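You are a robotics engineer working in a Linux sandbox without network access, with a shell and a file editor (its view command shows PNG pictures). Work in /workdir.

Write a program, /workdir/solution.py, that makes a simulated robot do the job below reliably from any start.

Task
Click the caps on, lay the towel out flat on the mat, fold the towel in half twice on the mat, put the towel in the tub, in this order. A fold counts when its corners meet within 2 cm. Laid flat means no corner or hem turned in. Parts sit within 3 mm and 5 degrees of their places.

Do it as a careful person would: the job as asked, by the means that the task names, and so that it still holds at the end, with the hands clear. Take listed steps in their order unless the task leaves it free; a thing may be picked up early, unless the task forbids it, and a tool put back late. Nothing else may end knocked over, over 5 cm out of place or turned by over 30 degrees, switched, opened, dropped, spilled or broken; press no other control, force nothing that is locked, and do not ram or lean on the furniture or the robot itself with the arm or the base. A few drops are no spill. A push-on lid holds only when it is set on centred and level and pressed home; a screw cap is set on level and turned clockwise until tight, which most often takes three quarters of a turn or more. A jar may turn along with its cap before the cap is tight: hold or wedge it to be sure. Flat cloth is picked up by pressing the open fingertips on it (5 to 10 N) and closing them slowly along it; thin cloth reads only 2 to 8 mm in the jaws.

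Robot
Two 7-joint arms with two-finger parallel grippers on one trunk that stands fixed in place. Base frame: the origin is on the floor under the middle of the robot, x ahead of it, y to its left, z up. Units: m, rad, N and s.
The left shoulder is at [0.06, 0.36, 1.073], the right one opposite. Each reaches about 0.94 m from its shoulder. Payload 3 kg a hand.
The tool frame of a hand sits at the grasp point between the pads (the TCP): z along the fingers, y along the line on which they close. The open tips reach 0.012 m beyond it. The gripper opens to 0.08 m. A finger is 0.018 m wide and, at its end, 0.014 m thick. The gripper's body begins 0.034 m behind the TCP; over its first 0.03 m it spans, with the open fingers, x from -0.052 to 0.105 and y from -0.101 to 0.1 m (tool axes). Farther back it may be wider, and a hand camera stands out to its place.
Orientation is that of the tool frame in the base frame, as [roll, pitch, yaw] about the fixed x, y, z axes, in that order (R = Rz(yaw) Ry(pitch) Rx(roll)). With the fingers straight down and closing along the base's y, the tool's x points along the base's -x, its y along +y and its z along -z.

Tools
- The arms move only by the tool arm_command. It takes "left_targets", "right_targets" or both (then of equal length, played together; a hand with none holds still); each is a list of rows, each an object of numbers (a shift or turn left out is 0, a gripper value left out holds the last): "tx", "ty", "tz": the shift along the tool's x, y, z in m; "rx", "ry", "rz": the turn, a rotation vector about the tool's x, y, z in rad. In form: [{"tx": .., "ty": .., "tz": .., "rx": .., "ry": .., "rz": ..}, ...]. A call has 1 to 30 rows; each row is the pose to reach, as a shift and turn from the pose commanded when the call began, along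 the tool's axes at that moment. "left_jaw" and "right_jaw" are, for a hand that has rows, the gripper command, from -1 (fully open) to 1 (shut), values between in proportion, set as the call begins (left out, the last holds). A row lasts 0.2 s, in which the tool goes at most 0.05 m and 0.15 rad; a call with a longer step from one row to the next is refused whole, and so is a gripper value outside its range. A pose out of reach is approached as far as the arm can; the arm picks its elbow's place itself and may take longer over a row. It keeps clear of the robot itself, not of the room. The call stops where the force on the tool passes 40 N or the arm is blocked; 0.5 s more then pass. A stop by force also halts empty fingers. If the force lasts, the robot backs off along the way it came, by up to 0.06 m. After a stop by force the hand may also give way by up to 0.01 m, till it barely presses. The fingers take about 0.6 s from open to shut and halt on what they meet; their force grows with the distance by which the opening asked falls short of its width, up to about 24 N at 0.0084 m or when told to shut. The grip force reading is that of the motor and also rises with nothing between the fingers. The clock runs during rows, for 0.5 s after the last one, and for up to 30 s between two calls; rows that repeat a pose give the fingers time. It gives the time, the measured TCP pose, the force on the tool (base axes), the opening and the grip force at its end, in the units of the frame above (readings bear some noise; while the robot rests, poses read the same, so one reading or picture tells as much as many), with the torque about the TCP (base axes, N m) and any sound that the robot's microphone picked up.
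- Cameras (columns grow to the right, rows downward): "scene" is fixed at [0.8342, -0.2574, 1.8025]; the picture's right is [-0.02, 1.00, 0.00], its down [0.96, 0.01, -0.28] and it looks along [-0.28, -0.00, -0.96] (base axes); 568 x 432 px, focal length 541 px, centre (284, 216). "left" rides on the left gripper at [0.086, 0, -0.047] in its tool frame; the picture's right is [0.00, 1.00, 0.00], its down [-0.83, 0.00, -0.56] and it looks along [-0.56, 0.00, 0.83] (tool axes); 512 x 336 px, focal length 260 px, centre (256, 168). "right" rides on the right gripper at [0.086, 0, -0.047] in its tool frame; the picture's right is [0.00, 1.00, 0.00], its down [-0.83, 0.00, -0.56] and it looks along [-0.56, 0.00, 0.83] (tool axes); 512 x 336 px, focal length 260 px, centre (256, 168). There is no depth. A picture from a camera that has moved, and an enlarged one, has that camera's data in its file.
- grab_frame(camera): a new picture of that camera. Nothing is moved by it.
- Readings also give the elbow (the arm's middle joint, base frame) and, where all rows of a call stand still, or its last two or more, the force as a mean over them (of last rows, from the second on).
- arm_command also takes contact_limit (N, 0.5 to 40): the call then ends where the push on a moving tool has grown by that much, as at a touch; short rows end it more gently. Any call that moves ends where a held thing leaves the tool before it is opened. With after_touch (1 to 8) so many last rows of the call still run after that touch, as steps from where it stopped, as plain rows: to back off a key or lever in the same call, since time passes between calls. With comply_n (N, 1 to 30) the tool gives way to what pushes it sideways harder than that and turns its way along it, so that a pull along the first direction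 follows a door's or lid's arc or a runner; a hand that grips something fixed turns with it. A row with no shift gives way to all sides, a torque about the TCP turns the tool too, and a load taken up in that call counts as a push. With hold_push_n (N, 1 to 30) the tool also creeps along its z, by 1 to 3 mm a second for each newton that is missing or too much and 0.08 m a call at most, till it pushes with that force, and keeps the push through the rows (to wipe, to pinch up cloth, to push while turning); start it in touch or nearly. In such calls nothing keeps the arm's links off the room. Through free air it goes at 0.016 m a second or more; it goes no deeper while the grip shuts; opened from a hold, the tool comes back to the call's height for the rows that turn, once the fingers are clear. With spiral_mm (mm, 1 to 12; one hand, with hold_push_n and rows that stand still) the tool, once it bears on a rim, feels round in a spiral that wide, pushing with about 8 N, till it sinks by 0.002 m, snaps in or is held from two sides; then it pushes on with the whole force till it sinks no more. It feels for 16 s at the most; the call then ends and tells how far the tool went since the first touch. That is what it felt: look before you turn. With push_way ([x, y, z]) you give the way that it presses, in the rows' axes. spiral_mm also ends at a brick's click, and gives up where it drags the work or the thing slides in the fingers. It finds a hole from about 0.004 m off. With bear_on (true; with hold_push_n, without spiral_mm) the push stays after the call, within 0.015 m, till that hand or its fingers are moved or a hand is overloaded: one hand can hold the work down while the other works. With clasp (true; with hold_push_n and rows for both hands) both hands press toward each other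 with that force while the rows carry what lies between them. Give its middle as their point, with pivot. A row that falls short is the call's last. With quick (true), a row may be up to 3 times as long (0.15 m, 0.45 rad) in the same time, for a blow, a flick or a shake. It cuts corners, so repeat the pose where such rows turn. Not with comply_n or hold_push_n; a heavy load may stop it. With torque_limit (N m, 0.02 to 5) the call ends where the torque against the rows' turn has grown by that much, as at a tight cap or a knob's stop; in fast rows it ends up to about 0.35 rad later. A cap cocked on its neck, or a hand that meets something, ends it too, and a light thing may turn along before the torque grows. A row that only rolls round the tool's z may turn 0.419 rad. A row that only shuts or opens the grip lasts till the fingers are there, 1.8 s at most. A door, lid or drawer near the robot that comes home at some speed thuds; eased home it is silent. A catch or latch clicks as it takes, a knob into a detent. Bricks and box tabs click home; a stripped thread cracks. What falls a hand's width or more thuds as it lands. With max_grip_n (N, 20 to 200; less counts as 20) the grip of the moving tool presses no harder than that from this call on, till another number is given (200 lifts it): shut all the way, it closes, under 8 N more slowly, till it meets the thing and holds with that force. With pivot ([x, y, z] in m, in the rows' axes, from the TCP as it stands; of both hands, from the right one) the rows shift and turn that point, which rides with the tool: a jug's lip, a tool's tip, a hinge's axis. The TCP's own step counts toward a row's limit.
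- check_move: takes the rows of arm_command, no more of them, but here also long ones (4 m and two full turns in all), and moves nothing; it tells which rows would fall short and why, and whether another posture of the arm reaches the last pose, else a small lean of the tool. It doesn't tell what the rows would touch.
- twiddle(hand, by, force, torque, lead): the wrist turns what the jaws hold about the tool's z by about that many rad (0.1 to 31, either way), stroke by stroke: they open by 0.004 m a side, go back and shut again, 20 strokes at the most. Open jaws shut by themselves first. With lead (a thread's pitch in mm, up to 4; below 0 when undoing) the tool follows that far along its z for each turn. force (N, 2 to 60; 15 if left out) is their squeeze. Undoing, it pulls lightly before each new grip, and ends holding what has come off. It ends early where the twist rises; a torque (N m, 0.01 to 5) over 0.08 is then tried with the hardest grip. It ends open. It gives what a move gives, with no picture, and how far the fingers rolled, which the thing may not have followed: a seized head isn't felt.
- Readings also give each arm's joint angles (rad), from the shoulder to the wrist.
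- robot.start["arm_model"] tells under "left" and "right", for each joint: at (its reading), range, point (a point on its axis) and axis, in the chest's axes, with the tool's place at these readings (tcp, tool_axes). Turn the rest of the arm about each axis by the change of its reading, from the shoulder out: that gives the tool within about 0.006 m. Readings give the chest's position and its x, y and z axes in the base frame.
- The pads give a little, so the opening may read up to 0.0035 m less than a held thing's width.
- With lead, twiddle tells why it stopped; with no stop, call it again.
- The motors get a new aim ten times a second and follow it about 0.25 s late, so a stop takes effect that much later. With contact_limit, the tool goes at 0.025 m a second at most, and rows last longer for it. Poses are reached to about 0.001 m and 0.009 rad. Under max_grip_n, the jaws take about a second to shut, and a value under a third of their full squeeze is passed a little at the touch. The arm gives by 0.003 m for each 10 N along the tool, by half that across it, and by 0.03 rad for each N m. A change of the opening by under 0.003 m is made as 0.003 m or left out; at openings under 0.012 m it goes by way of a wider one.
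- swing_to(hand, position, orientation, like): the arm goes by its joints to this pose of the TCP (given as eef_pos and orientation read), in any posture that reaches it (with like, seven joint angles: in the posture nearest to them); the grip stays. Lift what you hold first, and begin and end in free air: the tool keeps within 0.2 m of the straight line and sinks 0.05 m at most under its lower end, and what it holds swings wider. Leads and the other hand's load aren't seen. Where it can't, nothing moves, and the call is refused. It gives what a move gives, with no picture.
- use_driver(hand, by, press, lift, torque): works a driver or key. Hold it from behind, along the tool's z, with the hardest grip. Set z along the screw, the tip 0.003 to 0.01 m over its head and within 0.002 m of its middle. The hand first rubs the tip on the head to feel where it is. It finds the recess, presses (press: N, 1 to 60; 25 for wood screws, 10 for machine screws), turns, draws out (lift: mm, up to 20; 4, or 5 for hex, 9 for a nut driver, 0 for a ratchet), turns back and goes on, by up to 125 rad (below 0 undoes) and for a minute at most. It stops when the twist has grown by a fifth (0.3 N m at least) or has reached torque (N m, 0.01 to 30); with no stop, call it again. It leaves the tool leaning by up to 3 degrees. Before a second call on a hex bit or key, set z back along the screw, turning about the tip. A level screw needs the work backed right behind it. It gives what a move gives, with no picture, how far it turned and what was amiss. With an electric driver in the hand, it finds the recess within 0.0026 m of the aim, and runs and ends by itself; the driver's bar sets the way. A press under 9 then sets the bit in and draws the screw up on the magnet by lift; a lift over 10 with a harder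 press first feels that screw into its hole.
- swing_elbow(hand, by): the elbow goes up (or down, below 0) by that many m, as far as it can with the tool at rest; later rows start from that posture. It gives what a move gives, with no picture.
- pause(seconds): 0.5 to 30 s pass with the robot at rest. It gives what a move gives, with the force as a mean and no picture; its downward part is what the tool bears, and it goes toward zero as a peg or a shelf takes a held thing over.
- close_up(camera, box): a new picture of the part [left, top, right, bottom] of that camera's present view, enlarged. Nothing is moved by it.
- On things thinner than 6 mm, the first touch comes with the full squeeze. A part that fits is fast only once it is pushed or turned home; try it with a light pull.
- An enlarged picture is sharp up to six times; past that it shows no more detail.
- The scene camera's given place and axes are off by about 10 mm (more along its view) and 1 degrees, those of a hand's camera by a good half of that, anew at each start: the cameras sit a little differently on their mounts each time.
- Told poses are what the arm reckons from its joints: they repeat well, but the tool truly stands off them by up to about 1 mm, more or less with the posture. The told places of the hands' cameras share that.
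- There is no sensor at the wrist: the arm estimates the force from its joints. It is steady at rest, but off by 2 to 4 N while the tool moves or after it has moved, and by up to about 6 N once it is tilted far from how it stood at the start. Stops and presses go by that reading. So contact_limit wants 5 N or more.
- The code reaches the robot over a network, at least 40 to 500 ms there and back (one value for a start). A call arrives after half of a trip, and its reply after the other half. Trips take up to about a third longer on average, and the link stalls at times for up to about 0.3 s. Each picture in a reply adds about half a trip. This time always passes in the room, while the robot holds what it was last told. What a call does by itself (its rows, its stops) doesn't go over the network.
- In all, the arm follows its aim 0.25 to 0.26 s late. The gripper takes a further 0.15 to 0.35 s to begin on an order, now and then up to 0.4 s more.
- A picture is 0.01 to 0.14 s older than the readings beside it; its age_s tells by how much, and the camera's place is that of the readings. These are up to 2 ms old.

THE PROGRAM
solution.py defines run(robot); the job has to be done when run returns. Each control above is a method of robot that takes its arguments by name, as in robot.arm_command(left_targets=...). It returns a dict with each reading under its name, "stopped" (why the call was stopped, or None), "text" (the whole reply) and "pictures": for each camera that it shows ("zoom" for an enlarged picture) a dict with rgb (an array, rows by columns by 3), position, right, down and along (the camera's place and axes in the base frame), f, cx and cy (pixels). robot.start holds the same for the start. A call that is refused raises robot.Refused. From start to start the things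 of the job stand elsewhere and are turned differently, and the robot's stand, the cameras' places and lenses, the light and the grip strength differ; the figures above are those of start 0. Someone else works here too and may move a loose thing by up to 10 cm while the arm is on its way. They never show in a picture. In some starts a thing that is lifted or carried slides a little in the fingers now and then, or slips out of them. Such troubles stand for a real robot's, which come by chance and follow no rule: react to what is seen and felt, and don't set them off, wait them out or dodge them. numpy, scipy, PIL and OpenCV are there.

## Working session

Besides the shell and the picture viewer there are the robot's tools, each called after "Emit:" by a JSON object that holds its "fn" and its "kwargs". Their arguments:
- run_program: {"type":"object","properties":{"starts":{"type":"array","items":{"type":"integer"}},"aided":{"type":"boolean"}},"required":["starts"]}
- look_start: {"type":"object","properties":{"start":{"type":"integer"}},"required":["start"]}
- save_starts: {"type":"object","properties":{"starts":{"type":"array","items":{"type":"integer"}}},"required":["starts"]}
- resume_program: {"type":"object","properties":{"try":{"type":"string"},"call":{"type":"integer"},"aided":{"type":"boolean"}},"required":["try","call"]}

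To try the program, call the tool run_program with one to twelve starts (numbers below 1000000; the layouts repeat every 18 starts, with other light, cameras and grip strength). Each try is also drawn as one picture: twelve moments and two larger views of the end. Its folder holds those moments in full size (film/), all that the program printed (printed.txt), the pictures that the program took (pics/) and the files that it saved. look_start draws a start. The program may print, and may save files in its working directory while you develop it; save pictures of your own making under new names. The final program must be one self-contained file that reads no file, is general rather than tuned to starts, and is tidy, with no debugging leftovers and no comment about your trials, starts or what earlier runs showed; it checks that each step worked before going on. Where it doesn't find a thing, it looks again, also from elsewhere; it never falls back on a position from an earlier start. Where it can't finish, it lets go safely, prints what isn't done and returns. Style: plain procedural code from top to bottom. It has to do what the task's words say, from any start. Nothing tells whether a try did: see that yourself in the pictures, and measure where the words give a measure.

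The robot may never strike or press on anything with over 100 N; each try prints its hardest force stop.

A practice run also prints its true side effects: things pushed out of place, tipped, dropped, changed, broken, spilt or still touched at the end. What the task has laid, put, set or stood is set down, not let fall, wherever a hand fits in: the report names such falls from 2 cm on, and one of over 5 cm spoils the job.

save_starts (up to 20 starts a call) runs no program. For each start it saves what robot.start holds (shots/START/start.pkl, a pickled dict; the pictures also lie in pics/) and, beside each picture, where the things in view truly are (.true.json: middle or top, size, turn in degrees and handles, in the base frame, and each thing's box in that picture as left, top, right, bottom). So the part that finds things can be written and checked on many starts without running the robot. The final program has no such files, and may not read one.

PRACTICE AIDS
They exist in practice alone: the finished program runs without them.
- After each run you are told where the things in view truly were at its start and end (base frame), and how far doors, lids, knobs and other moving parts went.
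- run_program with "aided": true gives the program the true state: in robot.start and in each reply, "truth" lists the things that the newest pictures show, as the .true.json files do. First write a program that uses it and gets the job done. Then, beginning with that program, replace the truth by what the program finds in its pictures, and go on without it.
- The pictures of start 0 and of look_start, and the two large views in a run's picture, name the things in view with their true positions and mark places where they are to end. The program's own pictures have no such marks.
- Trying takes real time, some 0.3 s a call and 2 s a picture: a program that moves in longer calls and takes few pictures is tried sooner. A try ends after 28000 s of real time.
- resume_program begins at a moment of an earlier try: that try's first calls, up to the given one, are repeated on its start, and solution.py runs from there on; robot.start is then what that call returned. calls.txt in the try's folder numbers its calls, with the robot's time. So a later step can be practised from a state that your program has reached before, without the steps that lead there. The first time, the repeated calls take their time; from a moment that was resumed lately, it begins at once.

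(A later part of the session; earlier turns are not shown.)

```bash
cd /workdir && python3 dev/brief.py runs/089_start* | cut -c1-260 | head -220
```

```text
089_start108 one@132 r2.7 aslant@147 hem@168 c.922/t3 c.969/t2 c1.02/t4 FLAT@231z4,3,2,2 o-0.4 o-0.8 l2.7 r2.7 S(152,298,0.96) b0 b8 l4.1 r2.1 P(153,153,0.95) FOLD215 Sl11.5 Sr3.1 REGRIP14 Sl4.2 Sr3.6 T(151,156,0.94) TUB16 DONE@349
089_start109 one@123 r2.5 aslant@138 hem@157 c.922/t2 c.983/t1 c1.02/t1 FLAT@221z7,2,11,2 o1.7 o0.1 l2.5 r2.5 S(153,297,0.96) b0 b11 l4.0 r6.8 P(149,150,0.95) FOLD216 Sl10.4 Sr4.0 REGRIP15 Sl4.0 Sr4.3 T(152,156,0.94) TUB17 DONE@338
089_start110 one@110 tips@128 bared@138 hem@157 c.965/t8 c.984/t1 c.996/t3 c1.00/t1 hem@267 c.960/t13 c.977/t6 c1.02/t2 FLAT@327z8,9,2,2 o-0.9 o-0.1 l2.5 r2.5 S(151,300,0.97) b0 b7 b11 l3.4 r2.2 P(149,152,0.95) FOLD215 Sl3.9 Sr3.1 T(158,160,0.91) TUB21 DONE@42
089_start111 one@113 one@133 r2.4 aslant@148 hem@167 c.906/t18 c.950/t15 c.988/t32 c.994/t34 hem@279 c.918/t16 c.932/t5 c.998/t16 c1.01/t14 c1.01/t13 c1.00/t16 hem@435 cap
089_start112 one@109 r3.2 aslant@124 hem@144 c.909/t2 c.954/t9 c.959/t9 c.961/t6 c.968/t8 c.971/t10 c.975/t6 FLAT@306z2,3,3,2 o1.1 o3.2 l2.5 r2.5 S(152,298,0.95) b0 b0 b15 l2.9 r2.2 P(152,155,0.93) FOLD216 Sl3.2 Sr11.5 REGRIP17 Sl3.6 Sr11.9 REGRIP16 Sl4.3 Sr12
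089_start113 one@116 r2.6 aslant@131 hem@151 c.928/t1 c.949/t2 c.995/t1 FLAT@212z2,4,2,2 o0.4 o1.7 l2.6 r2.6 S(153,296,0.94) b0 b10 l5.4 r7.2 P(147,151,0.96) FOLD211 Sl4.6 Sr10.1 REGRIP11 Sl3.8 Sr9.0 REGRIP13 Sl4.2 Sr6.4 T(151,159,0.94) TUB17 DONE@354
089_start114 one@137 r2.7 aslant@152 hem@171 c.937/t3 c.955/t3 c.968/t3 c.992/t2 c1.00/t2 c1.00/t2 hem@328 c.951/t4 c.994/t3 c1.01/t2 FLAT@388z2,4,4,2 o-1.0 o1.5 l2.4 r2.4 CARRY@400 FAILED@404 one@448 one@467 r2.4 aslant@483 REFUSED@488 REFUSED@488 REFUSED@488
089_start115 one@111 one@131 tips@150 bared@160 hem@181 c.688/t38 hem@215 c.735/t34 hem@249 c.819/t18 c.887/t19 c.897/t5 hem@331 c.912/t17 c.967/t16 c1.00/t20 c1.01/t15 c1.01/t14 cap
089_start118 one@105 r2.6 aslant@120 hem@139 c.934/t3 c.996/t2 c1.01/t2 FLAT@199z2,4,2,3 o-0.9 o-0.1 l2.6 r2.6 S(154,298,0.95) b0 b8 l4.4 r2.2 P(149,154,0.95) FOLD214 Sl4.4 Sr4.4 T(153,157,0.92) TUB22 DONE@288
089_start120 one@107 r2.2 aslant@122 hem@143 c.917/t2 c.954/t2 c1.00/t3 FLAT@206z2,4,2,2 o0.6 o1.3 l2.4 r2.4 S(152,297,0.95) b0 b0 b13 l5.1 r5.3 P(149,153,0.95) FOLD214 Sl4.8 Sr4.4 T(153,153,0.92) TUB23 DONE@304
089_start123 REFUSED@28 one@117 one@137 r2.9 aslant@152 CARRY@169 hem@173 one@193 None@198 one@219 r2.6 aslant@234 hem@254 c.932/t10 c.965/t2 c.993/t2 c1.01/t2 FLAT@339z10,1,4,10 o0.4 o-0.8 l2.7 r2.7 S(152,297,0.96) b0 b9 l4.8 r0.0 r2.9 P(148,152,0.95) FOLD220
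089_start124 one@109 r2.4 aslant@124 hem@145 c.976/t2 c1.01/t2 c1.01/t2 FLAT@202z5,3,3,2 o3.8 o-0.3 l2.4 r2.4 S(152,300,0.97) b0 b9 l4.8 r2.2 P(150,153,0.94) FOLD212 Sl6.4 Sr7.7 T(158,159,0.90) TUB37 DONE@291
```

```bash
cd /workdir && wc -l src/*.py dev/*.py && cat src/d_fold.py
```

```text
   520 src/a_base.py
   267 src/b_caps.py
   772 src/c_cloth.py
   333 src/d_fold.py
   440 dev/a_base_geo.py
    21 dev/brief.py
   373 dev/c_cloth_v1.py
   626 dev/c_cloth_v10.py
   627 dev/c_cloth_v11.py
   708 dev/c_cloth_v12.py
   758 dev/c_cloth_v13.py
   403 dev/c_cloth_v2.py
   461 dev/c_cloth_v3.py
   484 dev/c_cloth_v4.py
   554 dev/c_cloth_v5.py
   556 dev/c_cloth_v6.py
   556 dev/c_cloth_v7.py
   598 dev/c_cloth_v8.py
   607 dev/c_cloth_v9.py
    11 dev/cache.py
     8 dev/crop.py
     8 dev/crop2.py
    13 dev/cz.py
   179 dev/d_fold_v1.py
   179 dev/d_fold_v2.py
   187 dev/d_fold_v3.py
   230 dev/d_fold_v4.py
   261 dev/d_fold_v5.py
   239 dev/d_fold_v6.py
   246 dev/d_fold_v7.py
   323 dev/d_fold_v8.py
   331 dev/d_fold_v9.py
   109 dev/dev.py
    25 dev/dry.py
    52 dev/e0.py
    19 dev/e1.py
    11 dev/e2.py
    30 dev/e3.py
    37 dev/e4.py
    60 dev/e5.py
    33 dev/f1.py
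    29 dev/f2.py
    52 dev/fake.py
    11 dev/fl.py
    16 dev/grid.py
    10 dev/hc.py
    16 dev/heaps.py
    19 dev/heaps2.py
    27 dev/heaps3.py
    34 dev/heaps4.py
     6 dev/keys.py
    12 dev/kin.py
     9 dev/lg.py
   138 dev/lib0.py
    12 dev/logp.py
    18 dev/mont.py
    10 dev/names.py
    17 dev/off.py
    16 dev/off2.py
    20 dev/sq.py
    20 dev/st.py
     3 dev/sub.py
    18 dev/t1.py
    12 dev/t10.py
    17 dev/t11.py
    15 dev/t12.py
    14 dev/t13.py
    34 dev/t14.py
    10 dev/t15.py
     4 dev/t16.py
    13 dev/t17.py
    24 dev/t18.py
    12 dev/t19.py
    42 dev/t2.py
    17 dev/t20.py
    29 dev/t21.py
    11 dev/t22.py
    10 dev/t23.py
     7 dev/t24.py
    13 dev/t25.py
     9 dev/t26.py
     7 dev/t27.py
    14 dev/t28.py
    12 dev/t29.py
    12 dev/t3.py
    14 dev/t30.py
    14 dev/t31.py
    15 dev/t32.py
    13 dev/t33.py
    12 dev/t4.py
    12 dev/t5.py
     8 dev/t6.py
    41 dev/t7.py
     9 dev/t8.py
    11 dev/t9.py
    14 dev/t_kin.py
    22 dev/viz.py
    24 dev/w1.py
    33 dev/w2.py
    24 dev/w3.py
     9 dev/w4.py
     8 dev/w5.py
    37 dev/x1.py
    17 dev/x10.py
    12 dev/x11.py
    24 dev/x12.py
    20 dev/x13.py
    20 dev/x14.py
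    23 dev/x15.py
    26 dev/x2.py
    29 dev/x3.py
    17 dev/x4.py
    12 dev/x5.py
    33 dev/x6.py
    33 dev/x7.py
     5 dev/x8.py
    17 dev/x9.py
     6 dev/y1.py
    56 dev/y2.py
    40 dev/y3.py
    40 dev/y4.py
    66 dev/z1.py
    32 dev/z2.py
    57 dev/z3.py
    61 dev/z4.py
     9 dev/z5.py
    17 dev/z6.py
    13 dev/z7.py
    23 dev/z8.py
    35 dev/z9.py
    73 dev/zc.py
    19 dev/zm.py
 14261 total


# ---------------------------------------------------------------- folding

LEAN = 0.34                     # hands that work close together lean toward each other by this much
DRAG = 0.175                    # how far the hands go to draw the doubled towel out on the mat


def see_folded():
    """The outline of the folded towel, seen from straight above."""
    park("left")
    poses = np.array([looking("right", W.towel - [0.03, 0.0], yaw, 0.32, 0.05) for yaw in (np.pi, 0.0)])
    travel("right", poses[np.argmax(room("right", poses, 0.08) > 0.02)], 0.08)
    outline, whole = towel_in([towel_view("right")])
    return outline if whole else see_towel()


def size_of(outline):
    """The short and the long side of the smallest oblong round an outline, and the part of it that is filled."""
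    short, long = sorted(cv2.minAreaRect(np.float32(outline))[1])
    return short, long, cover_of(outline) * TOWEL_SIDE ** 2 / (short * long)


def draw_back(height):
    """Lift both hands straight up, and then further up and apart, and open them."""
    here = {side: pose_of(side) for side in SIDES}
    move({side: [raised(pose, height), within_reach(side, pose + pose_at(0.04 * unit(pose[:2] - here[OTHER[side]][:2]), height + 0.04))]
          for side, pose in here.items()}, step=0.02)
    set_jaws(SIDES, 0.05, 1)


def lay_doubled(ways, gap=0.03):
    """Hang the towel by its crease (at the fourth pose), lay it down and open the fingers; tells whether that worked."""
    if not carry({side: way[1:4] for side, way in ways.items()}, step=0.025, rest=2):
        return False
    meet('hung')
    if not carry({side: way[4:] for side, way in ways.items()}, step=0.02):
        return False
    meet('laid')
    set_jaws(SIDES, gap, max_grip_n=200)
    return True


def first_fold_ways(grips, last):
    """From grips on both side hems up till the halves hang together (at the fourth pose), and down away from the robot."""
    left, right = (grips[side].pose[:2] for side in SIDES)
    middle, half, angle = (left + right) / 2, np.linalg.norm(left - right) / 2, wrap(heading(left - right) - np.pi / 2)
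    first = last - [DRAG, 0.0]
    steps = [(middle, TOUCH + 0.06, 0), (middle, TOUCH + 0.13, 0), (first, TOUCH + 0.165, 1)]
    steps += [(xy, z, 1) for xy, z, _ in laying(first, last, 0.145)]
    return {side: [grip.pose] + [holding_pose(side, xy - INWARD[side] * half * toward(np.pi / 2 + angle * (1 - part)),
                                              z + grip.pose[2] - TOUCH, grip.pose[3] - part * angle, (1 - part) * grip.pose[4:])
                                 for xy, z, part in steps]
            for side, grip in grips.items()}


def strip_x():
    """Where both hands have room to work on the middle of the doubled towel."""
    return max(W.mat[0] - 0.08, 0.46)


def strip_places():
    """Places where the hands can end the first fold with the towel clear of the manifold and within the left hand's reach."""
    middle, yaw, boxes = W.things["manifold"]
    turn = Rotation.from_rotvec([0, 0, yaw]).as_matrix()
    for spare, x, y in itertools.product((0.004, -0.02), strip_x() + np.array([0.06, 0.08, 0.1]),
                                         np.clip(W.mat[1] + [0.0, 0.016, 0.028], -0.33, W.mat[1] + 0.028)):
        edge = np.linspace([x - DRAG, y - 0.146, TABLE], [x + 0.02, y - 0.146, TABLE], 20) - [*middle, 0]
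        if box_gap(edge @ turn, np.zeros(20), boxes) > spare:
            yield np.array([x, y])


def centre_on_hem(side, grip):
    """Shift a grip along its closing line, half way to the towel's middle as the camera of the hand above it sees that."""
    view, along, reach = look(side), left_of(toward(grip.pose[3])), np.arange(-0.17, 0.17, 0.0005)
    pixels = project(view, np.c_[grip.pose[:2] + np.outer(reach, along), np.full(len(reach), MAT_TOP + 0.001)])
    cloth = reach[cv2.remap(np.float32(red(view)), np.float32(pixels[None]), None, cv2.INTER_LINEAR)[0] > 0.5]
    say('chord', side[0], len(cloth) and ((cloth[-1] - cloth[0]) * 1000, (cloth[-1] + cloth[0]) * 500 * np.sign(along[0])))
    if len(cloth) and 0.28 < cloth[-1] - cloth[0] < 0.305:
        grip.pose[:2] += (cloth[0] + cloth[-1]) / 4 * along
    true_offset(side, grip)


def first_fold(ends):
    """Lift the towel by the middle of its side hems and lay it down doubled; tells whether the hands did so."""
    for inset in (0.02, 0.035, 0.05):
        options = {side: hem_grips(side, (near + far) / 2 + inset * INWARD[side] * left_of(along), along)
                   for side, (near, far) in ends.items() for along in [unit(far - near)]}
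        plan = plan_hands(options, strip_places(), first_fold_ways)
        say('fold plan', [len(o) for o in options.values()], plan and ([g.pose[3:] for g in plan[0].values()], plan[1]['right'], plan[2] - W.mat))
        if plan:
            break
    else:
        return False
    grips, tucks, last = plan
    go_above(grips, tucks, 0.12)
    for side, grip in grips.items():
        centre_on_hem(side, grip)
    if not pinch_ridges(grips):
        let_go(*SIDES)
        return False
    W.towel = last - [0.06, 0.0]
    if not lay_doubled(first_fold_ways(grips, last)):
        return False
    move({side: pose_of(side) + pose_at((0.035, 0.0), 0.0) for side in SIDES}, step=0.015)      # tips the crease over
    draw_back(0.04)
    return True


def abreast(steps):
    """Ways of the hands, leaning toward each other, for steps of middle, height, span and the left one's bearing."""
    return {side: np.array([within_reach(side, pose_at(xy, z + 0.002, in_yaw_range(side, xy, heading(inward)), LEAN * inward))
                            for middle, z, span, angle in steps
                            for inward in [INWARD[side] * toward(angle)] for xy in [middle - inward * span / 2]])
            for side in SIDES}


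def roomiest(choices):
    """The first of several pairs of ways on which the arms have room, or else the roomiest, and the elbows' tucks for it."""
    tried = []
    for ways in choices:
        for tucks in ((-0.06, -0.06), (-0.1, 0.0), (0.0, 0.0), (0.0, -0.1)):
            tucks = dict(zip(SIDES, tucks))
            tried.append((way_room(ways, {side: posture(side, ways[side][0], tucks[side])[0][0] for side in SIDES}), ways, tucks))
            if tried[-1][0] > 0.002:
                say('room', len(tried), tried[-1][0])
                return ways, tucks
    say('NO ROOM', max(t[0] for t in tried))
    return max(tried, key=lambda choice: choice[0])[1:]


def second_fold_ways(near, far):
    """Ways from grips on the middle of the strip's hems and of its crease up (to the fourth pose), and down to the left."""
    span, angle = np.linalg.norm(near - far), heading(far - near) + np.pi
    middle = (near + far) / 2
    for x, back, end in itertools.product(strip_x() + np.array([0.0, -0.03, 0.03]), (0.125, 0.1, 0.075), (0.1, 0.078, 0.056)):
        first, last = np.array([x, middle[1] - back]), np.array([x, W.mat[1] + end])
        steps = [(middle, TOUCH + z, span, angle) for z in (0.0, 0.06, 0.13)] + [(first, TOUCH + 0.155, span, np.pi)]
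        yield abreast(steps + [(xy, z, span, np.pi) for xy, z, _ in laying(first, last, 0.133)])


def hems_in(view, xy, ahead):
    """Where the lower hem lies, along a line through a point, and how far it sticks out from under the upper one."""
    along, found = np.arange(-0.025, 0.04, 0.00025), []
    for aside in np.linspace(-0.028, 0.028, 9):
        pixels = project(view, np.c_[xy + aside * left_of(ahead) + np.outer(along, ahead), np.full(len(along), MAT_TOP + 0.002)])
        is_red, light = (cv2.remap(np.float32(image), np.float32(pixels[None]), None, cv2.INTER_LINEAR)[0]
                         for image in (red(view), channels(view)[1]))
        first = np.argmax(np.convolve(is_red, np.ones(8) / 8)[7:] > 0.9)
        dark = light[first:] < 0.7 * np.median(light[first:])
        bands = np.flatnonzero(dark[1:] & ~dark[:-1])
        found.append((along[first], 0.00025 * min([band for band in bands if band > 12], default=0)))
    lower, bare = np.transpose(found)
    return xy + np.median(lower) * ahead, np.percentile(bare, 25)


def bare_lower_hem(hem, ahead, overhang):
    """Push the middle of the upper hem back till the fingertips can bear on the lower one; returns where to pinch."""
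    pose = within_reach("left", pose_at(hem, TOUCH + 0.002, heading(ahead), LEAN * ahead))
    park("right")
    travel("left", pose, RIDGE, 0.85, -0.06, 0.035)
    for attempt in range(4):
        view = close_look("left", [[*(hem + (x, y)), MAT_TOP] for x in (-0.04, 0.04) for y in (-0.04, 0.04)], 2)
        lower, bare = hems_in(view, hem, ahead)
        hem_dump(view); say('hems', (lower - hem) @ ahead, bare, overhang); meet('hems')
        if bare > 0.0075 or attempt == 3:
            return lower + max(0.007, bare - 0.0035) * ahead
        push = pose_at((max(0.013 - bare, 0.008) + (0.0 if bare or attempt else overhang)) * ahead, 0.0)
        presses = pose + [pose_at(lower - hem + (bare + inset) * ahead, 0.0) for inset in (0.035, 0.027, 0.02, 0.014)]
        press = presses[np.maximum(posture("left", presses + push)[1], 0.0008).argmin()]
        move({"left": raised(press, 0.02)})
        bear_down({"left": press}, 0.0005)
        move({"left": pose_of("left") + push}, step=0.004)
        move({"left": [raised(pose_of("left"), 0.02), raised(pose, 0.035)]}, step=0.03)


def second_fold():
    """Pinch both layers of the strip across its middle and lay it down doubled again; tells whether the hands did so."""
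    outline = see_folded()
    short, long, filled = size_of(outline)
    snap('strip', W.view, outline); say('STRIP', short, long, filled); meet('FOLD1'); dump('strip', outline)
    if not (0.135 < short < 0.159 and 0.275 < long < 0.315 and filled > 0.92):
        return False
    ends = named(frame_of(outline))
    middle, ahead = np.mean([*ends.values()], (0, 1)), -left_of(unit(ends["left"].mean(0) - ends["right"].mean(0)))
    middle = middle - 0.002 * left_of(ahead)       # the half that comes to lie below falls short by about twice that
    across = (outline - middle)[abs((outline - middle) @ left_of(ahead)) < 0.04] @ ahead
    hem, crease = np.median(across[across < 0]), np.median(across[across > 0])
    near = bare_lower_hem(middle + hem * ahead, ahead, np.clip(2 * (crease - hem - 0.148), 0.0, 0.012))
    ways, tucks = roomiest(second_fold_ways(near, middle + (crease - 0.008) * ahead))
    grips = {side: SimpleNamespace(pose=way[0], gap=RIDGE) for side, way in ways.items()}
    go_above(grips, tucks)
    true_offset2(grips)
    if not pinch_ridges(grips, 0.002, "left"):
        let_go(*SIDES)
        return False
    W.towel = (ways["left"][-1, :2] + ways["right"][-1, :2]) / 2 - [0.0, 0.06]
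    if not lay_doubled(ways):
        return False
    say('release', *[pose_of(side)[:2] - W.mat for side in SIDES])
    draw_back(0.04)
    return True


# ---------------------------------------------------------------- into the tub

# How the hands bring the hanging towel over the tub's rim: how far beyond the tub's middle, and how high.
TUB_WAY = ((-0.06, 0.19), (-0.06, 0.16), (-0.085, 0.15), (-0.085, 0.14), (-0.03, 0.105), (0.01, 0.06), (0.04, 0.02),
           (0.058, 0.012))


def tub_ways(near, far):
    """Ways from grips on the last crease up above the tub (to the fourth pose), and over its rim down into it."""
    tub, yaw, _ = W.things["tub"]
    span, angle, onward = np.linalg.norm(near - far), heading(far - near) + np.pi, toward(yaw + np.pi / 2)
    steps = [((near + far) / 2, TOUCH + z, span, angle) for z in (0.0, 0.08, 0.19)]
    return abreast(steps + [(tub + y * onward, TOUCH + z, span, np.pi + yaw) for y, z in TUB_WAY])


def gather_crease(poses, tucks, outward):
    """Set one finger of each hand on the folded towel and draw its crease up against it with the other."""
    steps = [(gap, {side: pose + pose_at(0.375 * gap * outward, 0.001, 0.0, -0.1 * outward) for side, pose in poses.items()})
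             for gap in (0.038, 0.026, 0.014)]
    widest, first = steps[0]
    go_above({side: SimpleNamespace(pose=pose, gap=widest) for side, pose in first.items()}, tucks)
    bear_down(first, 0.0)
    for gap, step in steps[1:]:
        if move(step, gaps=dict.fromkeys(SIDES, gap), rest=1):
            move(step, gaps=dict.fromkeys(SIDES, gap), rest=1)
    set_jaws(SIDES, 0.0, max_grip_n=20)
    show('scooped', 'left'); show('scooped', 'right'); meet('scooped')
    return all(0.0028 < opening(side) < 0.009 for side in SIDES)


def put_in_tub(outline):
    """Take the folded towel by both ends of its last crease and lay it into the tub; tells whether the hands did so."""
    for inset in (0.008, 0.005, 0.007, 0.004):
        near, far = named(frame_of(outline))["left"]
        ahead = unit(far - near)
        outward = left_of(ahead)
        near, far = near - 0.024 * outward, far - 0.024 * outward
        see_tub()
        ways, tucks = roomiest(tub_ways(near + inset * ahead, far - other * ahead) for other in (0.011, 0.007))
        if gather_crease({side: way[0] for side, way in ways.items()}, tucks, outward):
            if not lay_doubled(ways, 0.02):
                return False
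            W.towel = W.things["tub"][0]
            draw_back(0.07)
            return True
        set_jaws(SIDES, 0.03)
        draw_back(0.04)
        outline = see_folded()
        snap('regrip', W.view, outline); meet('REGRIP')
    return False


def lies_in_tub():
    """Look into the tub from straight above; tells whether the towel lies in it, still folded."""
    park("right")
    see_tub()
    tub, yaw, _ = W.things["tub"]
    poses = np.array([looking("left", tub, turn, 0.34, 0.0) for turn in (-np.pi, -np.pi / 2, 0.0)])
    travel("left", poses[np.argmax(room("left", poses, 0.08) > 0.02)], 0.08)
    view = look("left")
    W.view = view
    outline, _ = towel_in([bench_map(view, red(view), TABLE + 0.007)])
    if outline is None:
        return False
    short, long, filled = size_of(outline)
    snap('tub', view, outline); say('TUB', short, long, filled, abs((outline - tub) @ np.array([toward(yaw), toward(yaw + np.pi / 2)]).T).max()); meet('TUB'); dump('TUB', outline)
    inside = abs((outline - tub) @ np.array([toward(yaw), toward(yaw + np.pi / 2)]).T).max() < 0.103
    return inside and short > 0.125 and long < 0.168 and filled > 0.88


# ---------------------------------------------------------------- the job

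PATIENCE = 1500                 # seconds for the towel
ONE_ROUND = 300                 # and for one more round of spreading and folding it


def fold_and_stow(ends):
    """Fold the flat towel twice and put it in the tub; tells whether all of that turned out well."""
    W.done = 2
    if not (first_fold(ends) and second_fold()):
        return False
    outline = see_folded()
    short, long, filled = size_of(outline)
    snap('packet', W.view, outline); say('PACKET', short, long, filled); meet('FOLD2'); dump('FOLD2', outline); keep()
    spare = 0.01 * (W.now["t"] > W.deadline - ONE_ROUND)
    if not (short > 0.135 - spare and long < 0.156 + spare and filled > 0.925 - 4 * spare):
        return False
    W.done = 3
    return put_in_tub(outline) and lies_in_tub()


def do_the_towel():
    """Spread the towel, fold it and put it away; where that turns out badly, shake it out and begin again."""
    see_tub()
    W.towel = W.head = W.mat + [0.12, 0.33]
    last = None
    while not fold_and_stow(spread_towel(last)):
        say('FAILED')
        if W.now["t"] > W.deadline - ONE_ROUND / 2:
            raise Unfinished("the towel did not come to lie neatly")
        W.done, last = 1, "one"
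        shake_out()


def clear_hands():
    """Put down what the hands still hold and take them out of the way."""
    full = [side for side in SIDES if 0.0011 < opening(side) < 0.023]
    if W.mat is not None:
        if full:
            put_down(full)
        park("right", "left")


def run(robot):
    steps = ("click the caps on", "lay the towel out flat", "fold it twice", "put it in the tub")
    begin(robot)
    try:
        find_mat()
        cap_the_ports()
        W.done, W.deadline = 1, W.now["t"] + PATIENCE
        do_the_towel()
        W.done = len(steps)
    except (Unfinished, robot.Refused) as trouble:
        print(f"Stopped: {trouble}.")
    try:
        clear_hands()
    except robot.Refused as refusal:
        print(f"The hands could not be taken away: {refusal}.")
    print("The job is done." if W.done == len(steps) else f"Not done: {', '.join(steps[W.done:])}.")
```

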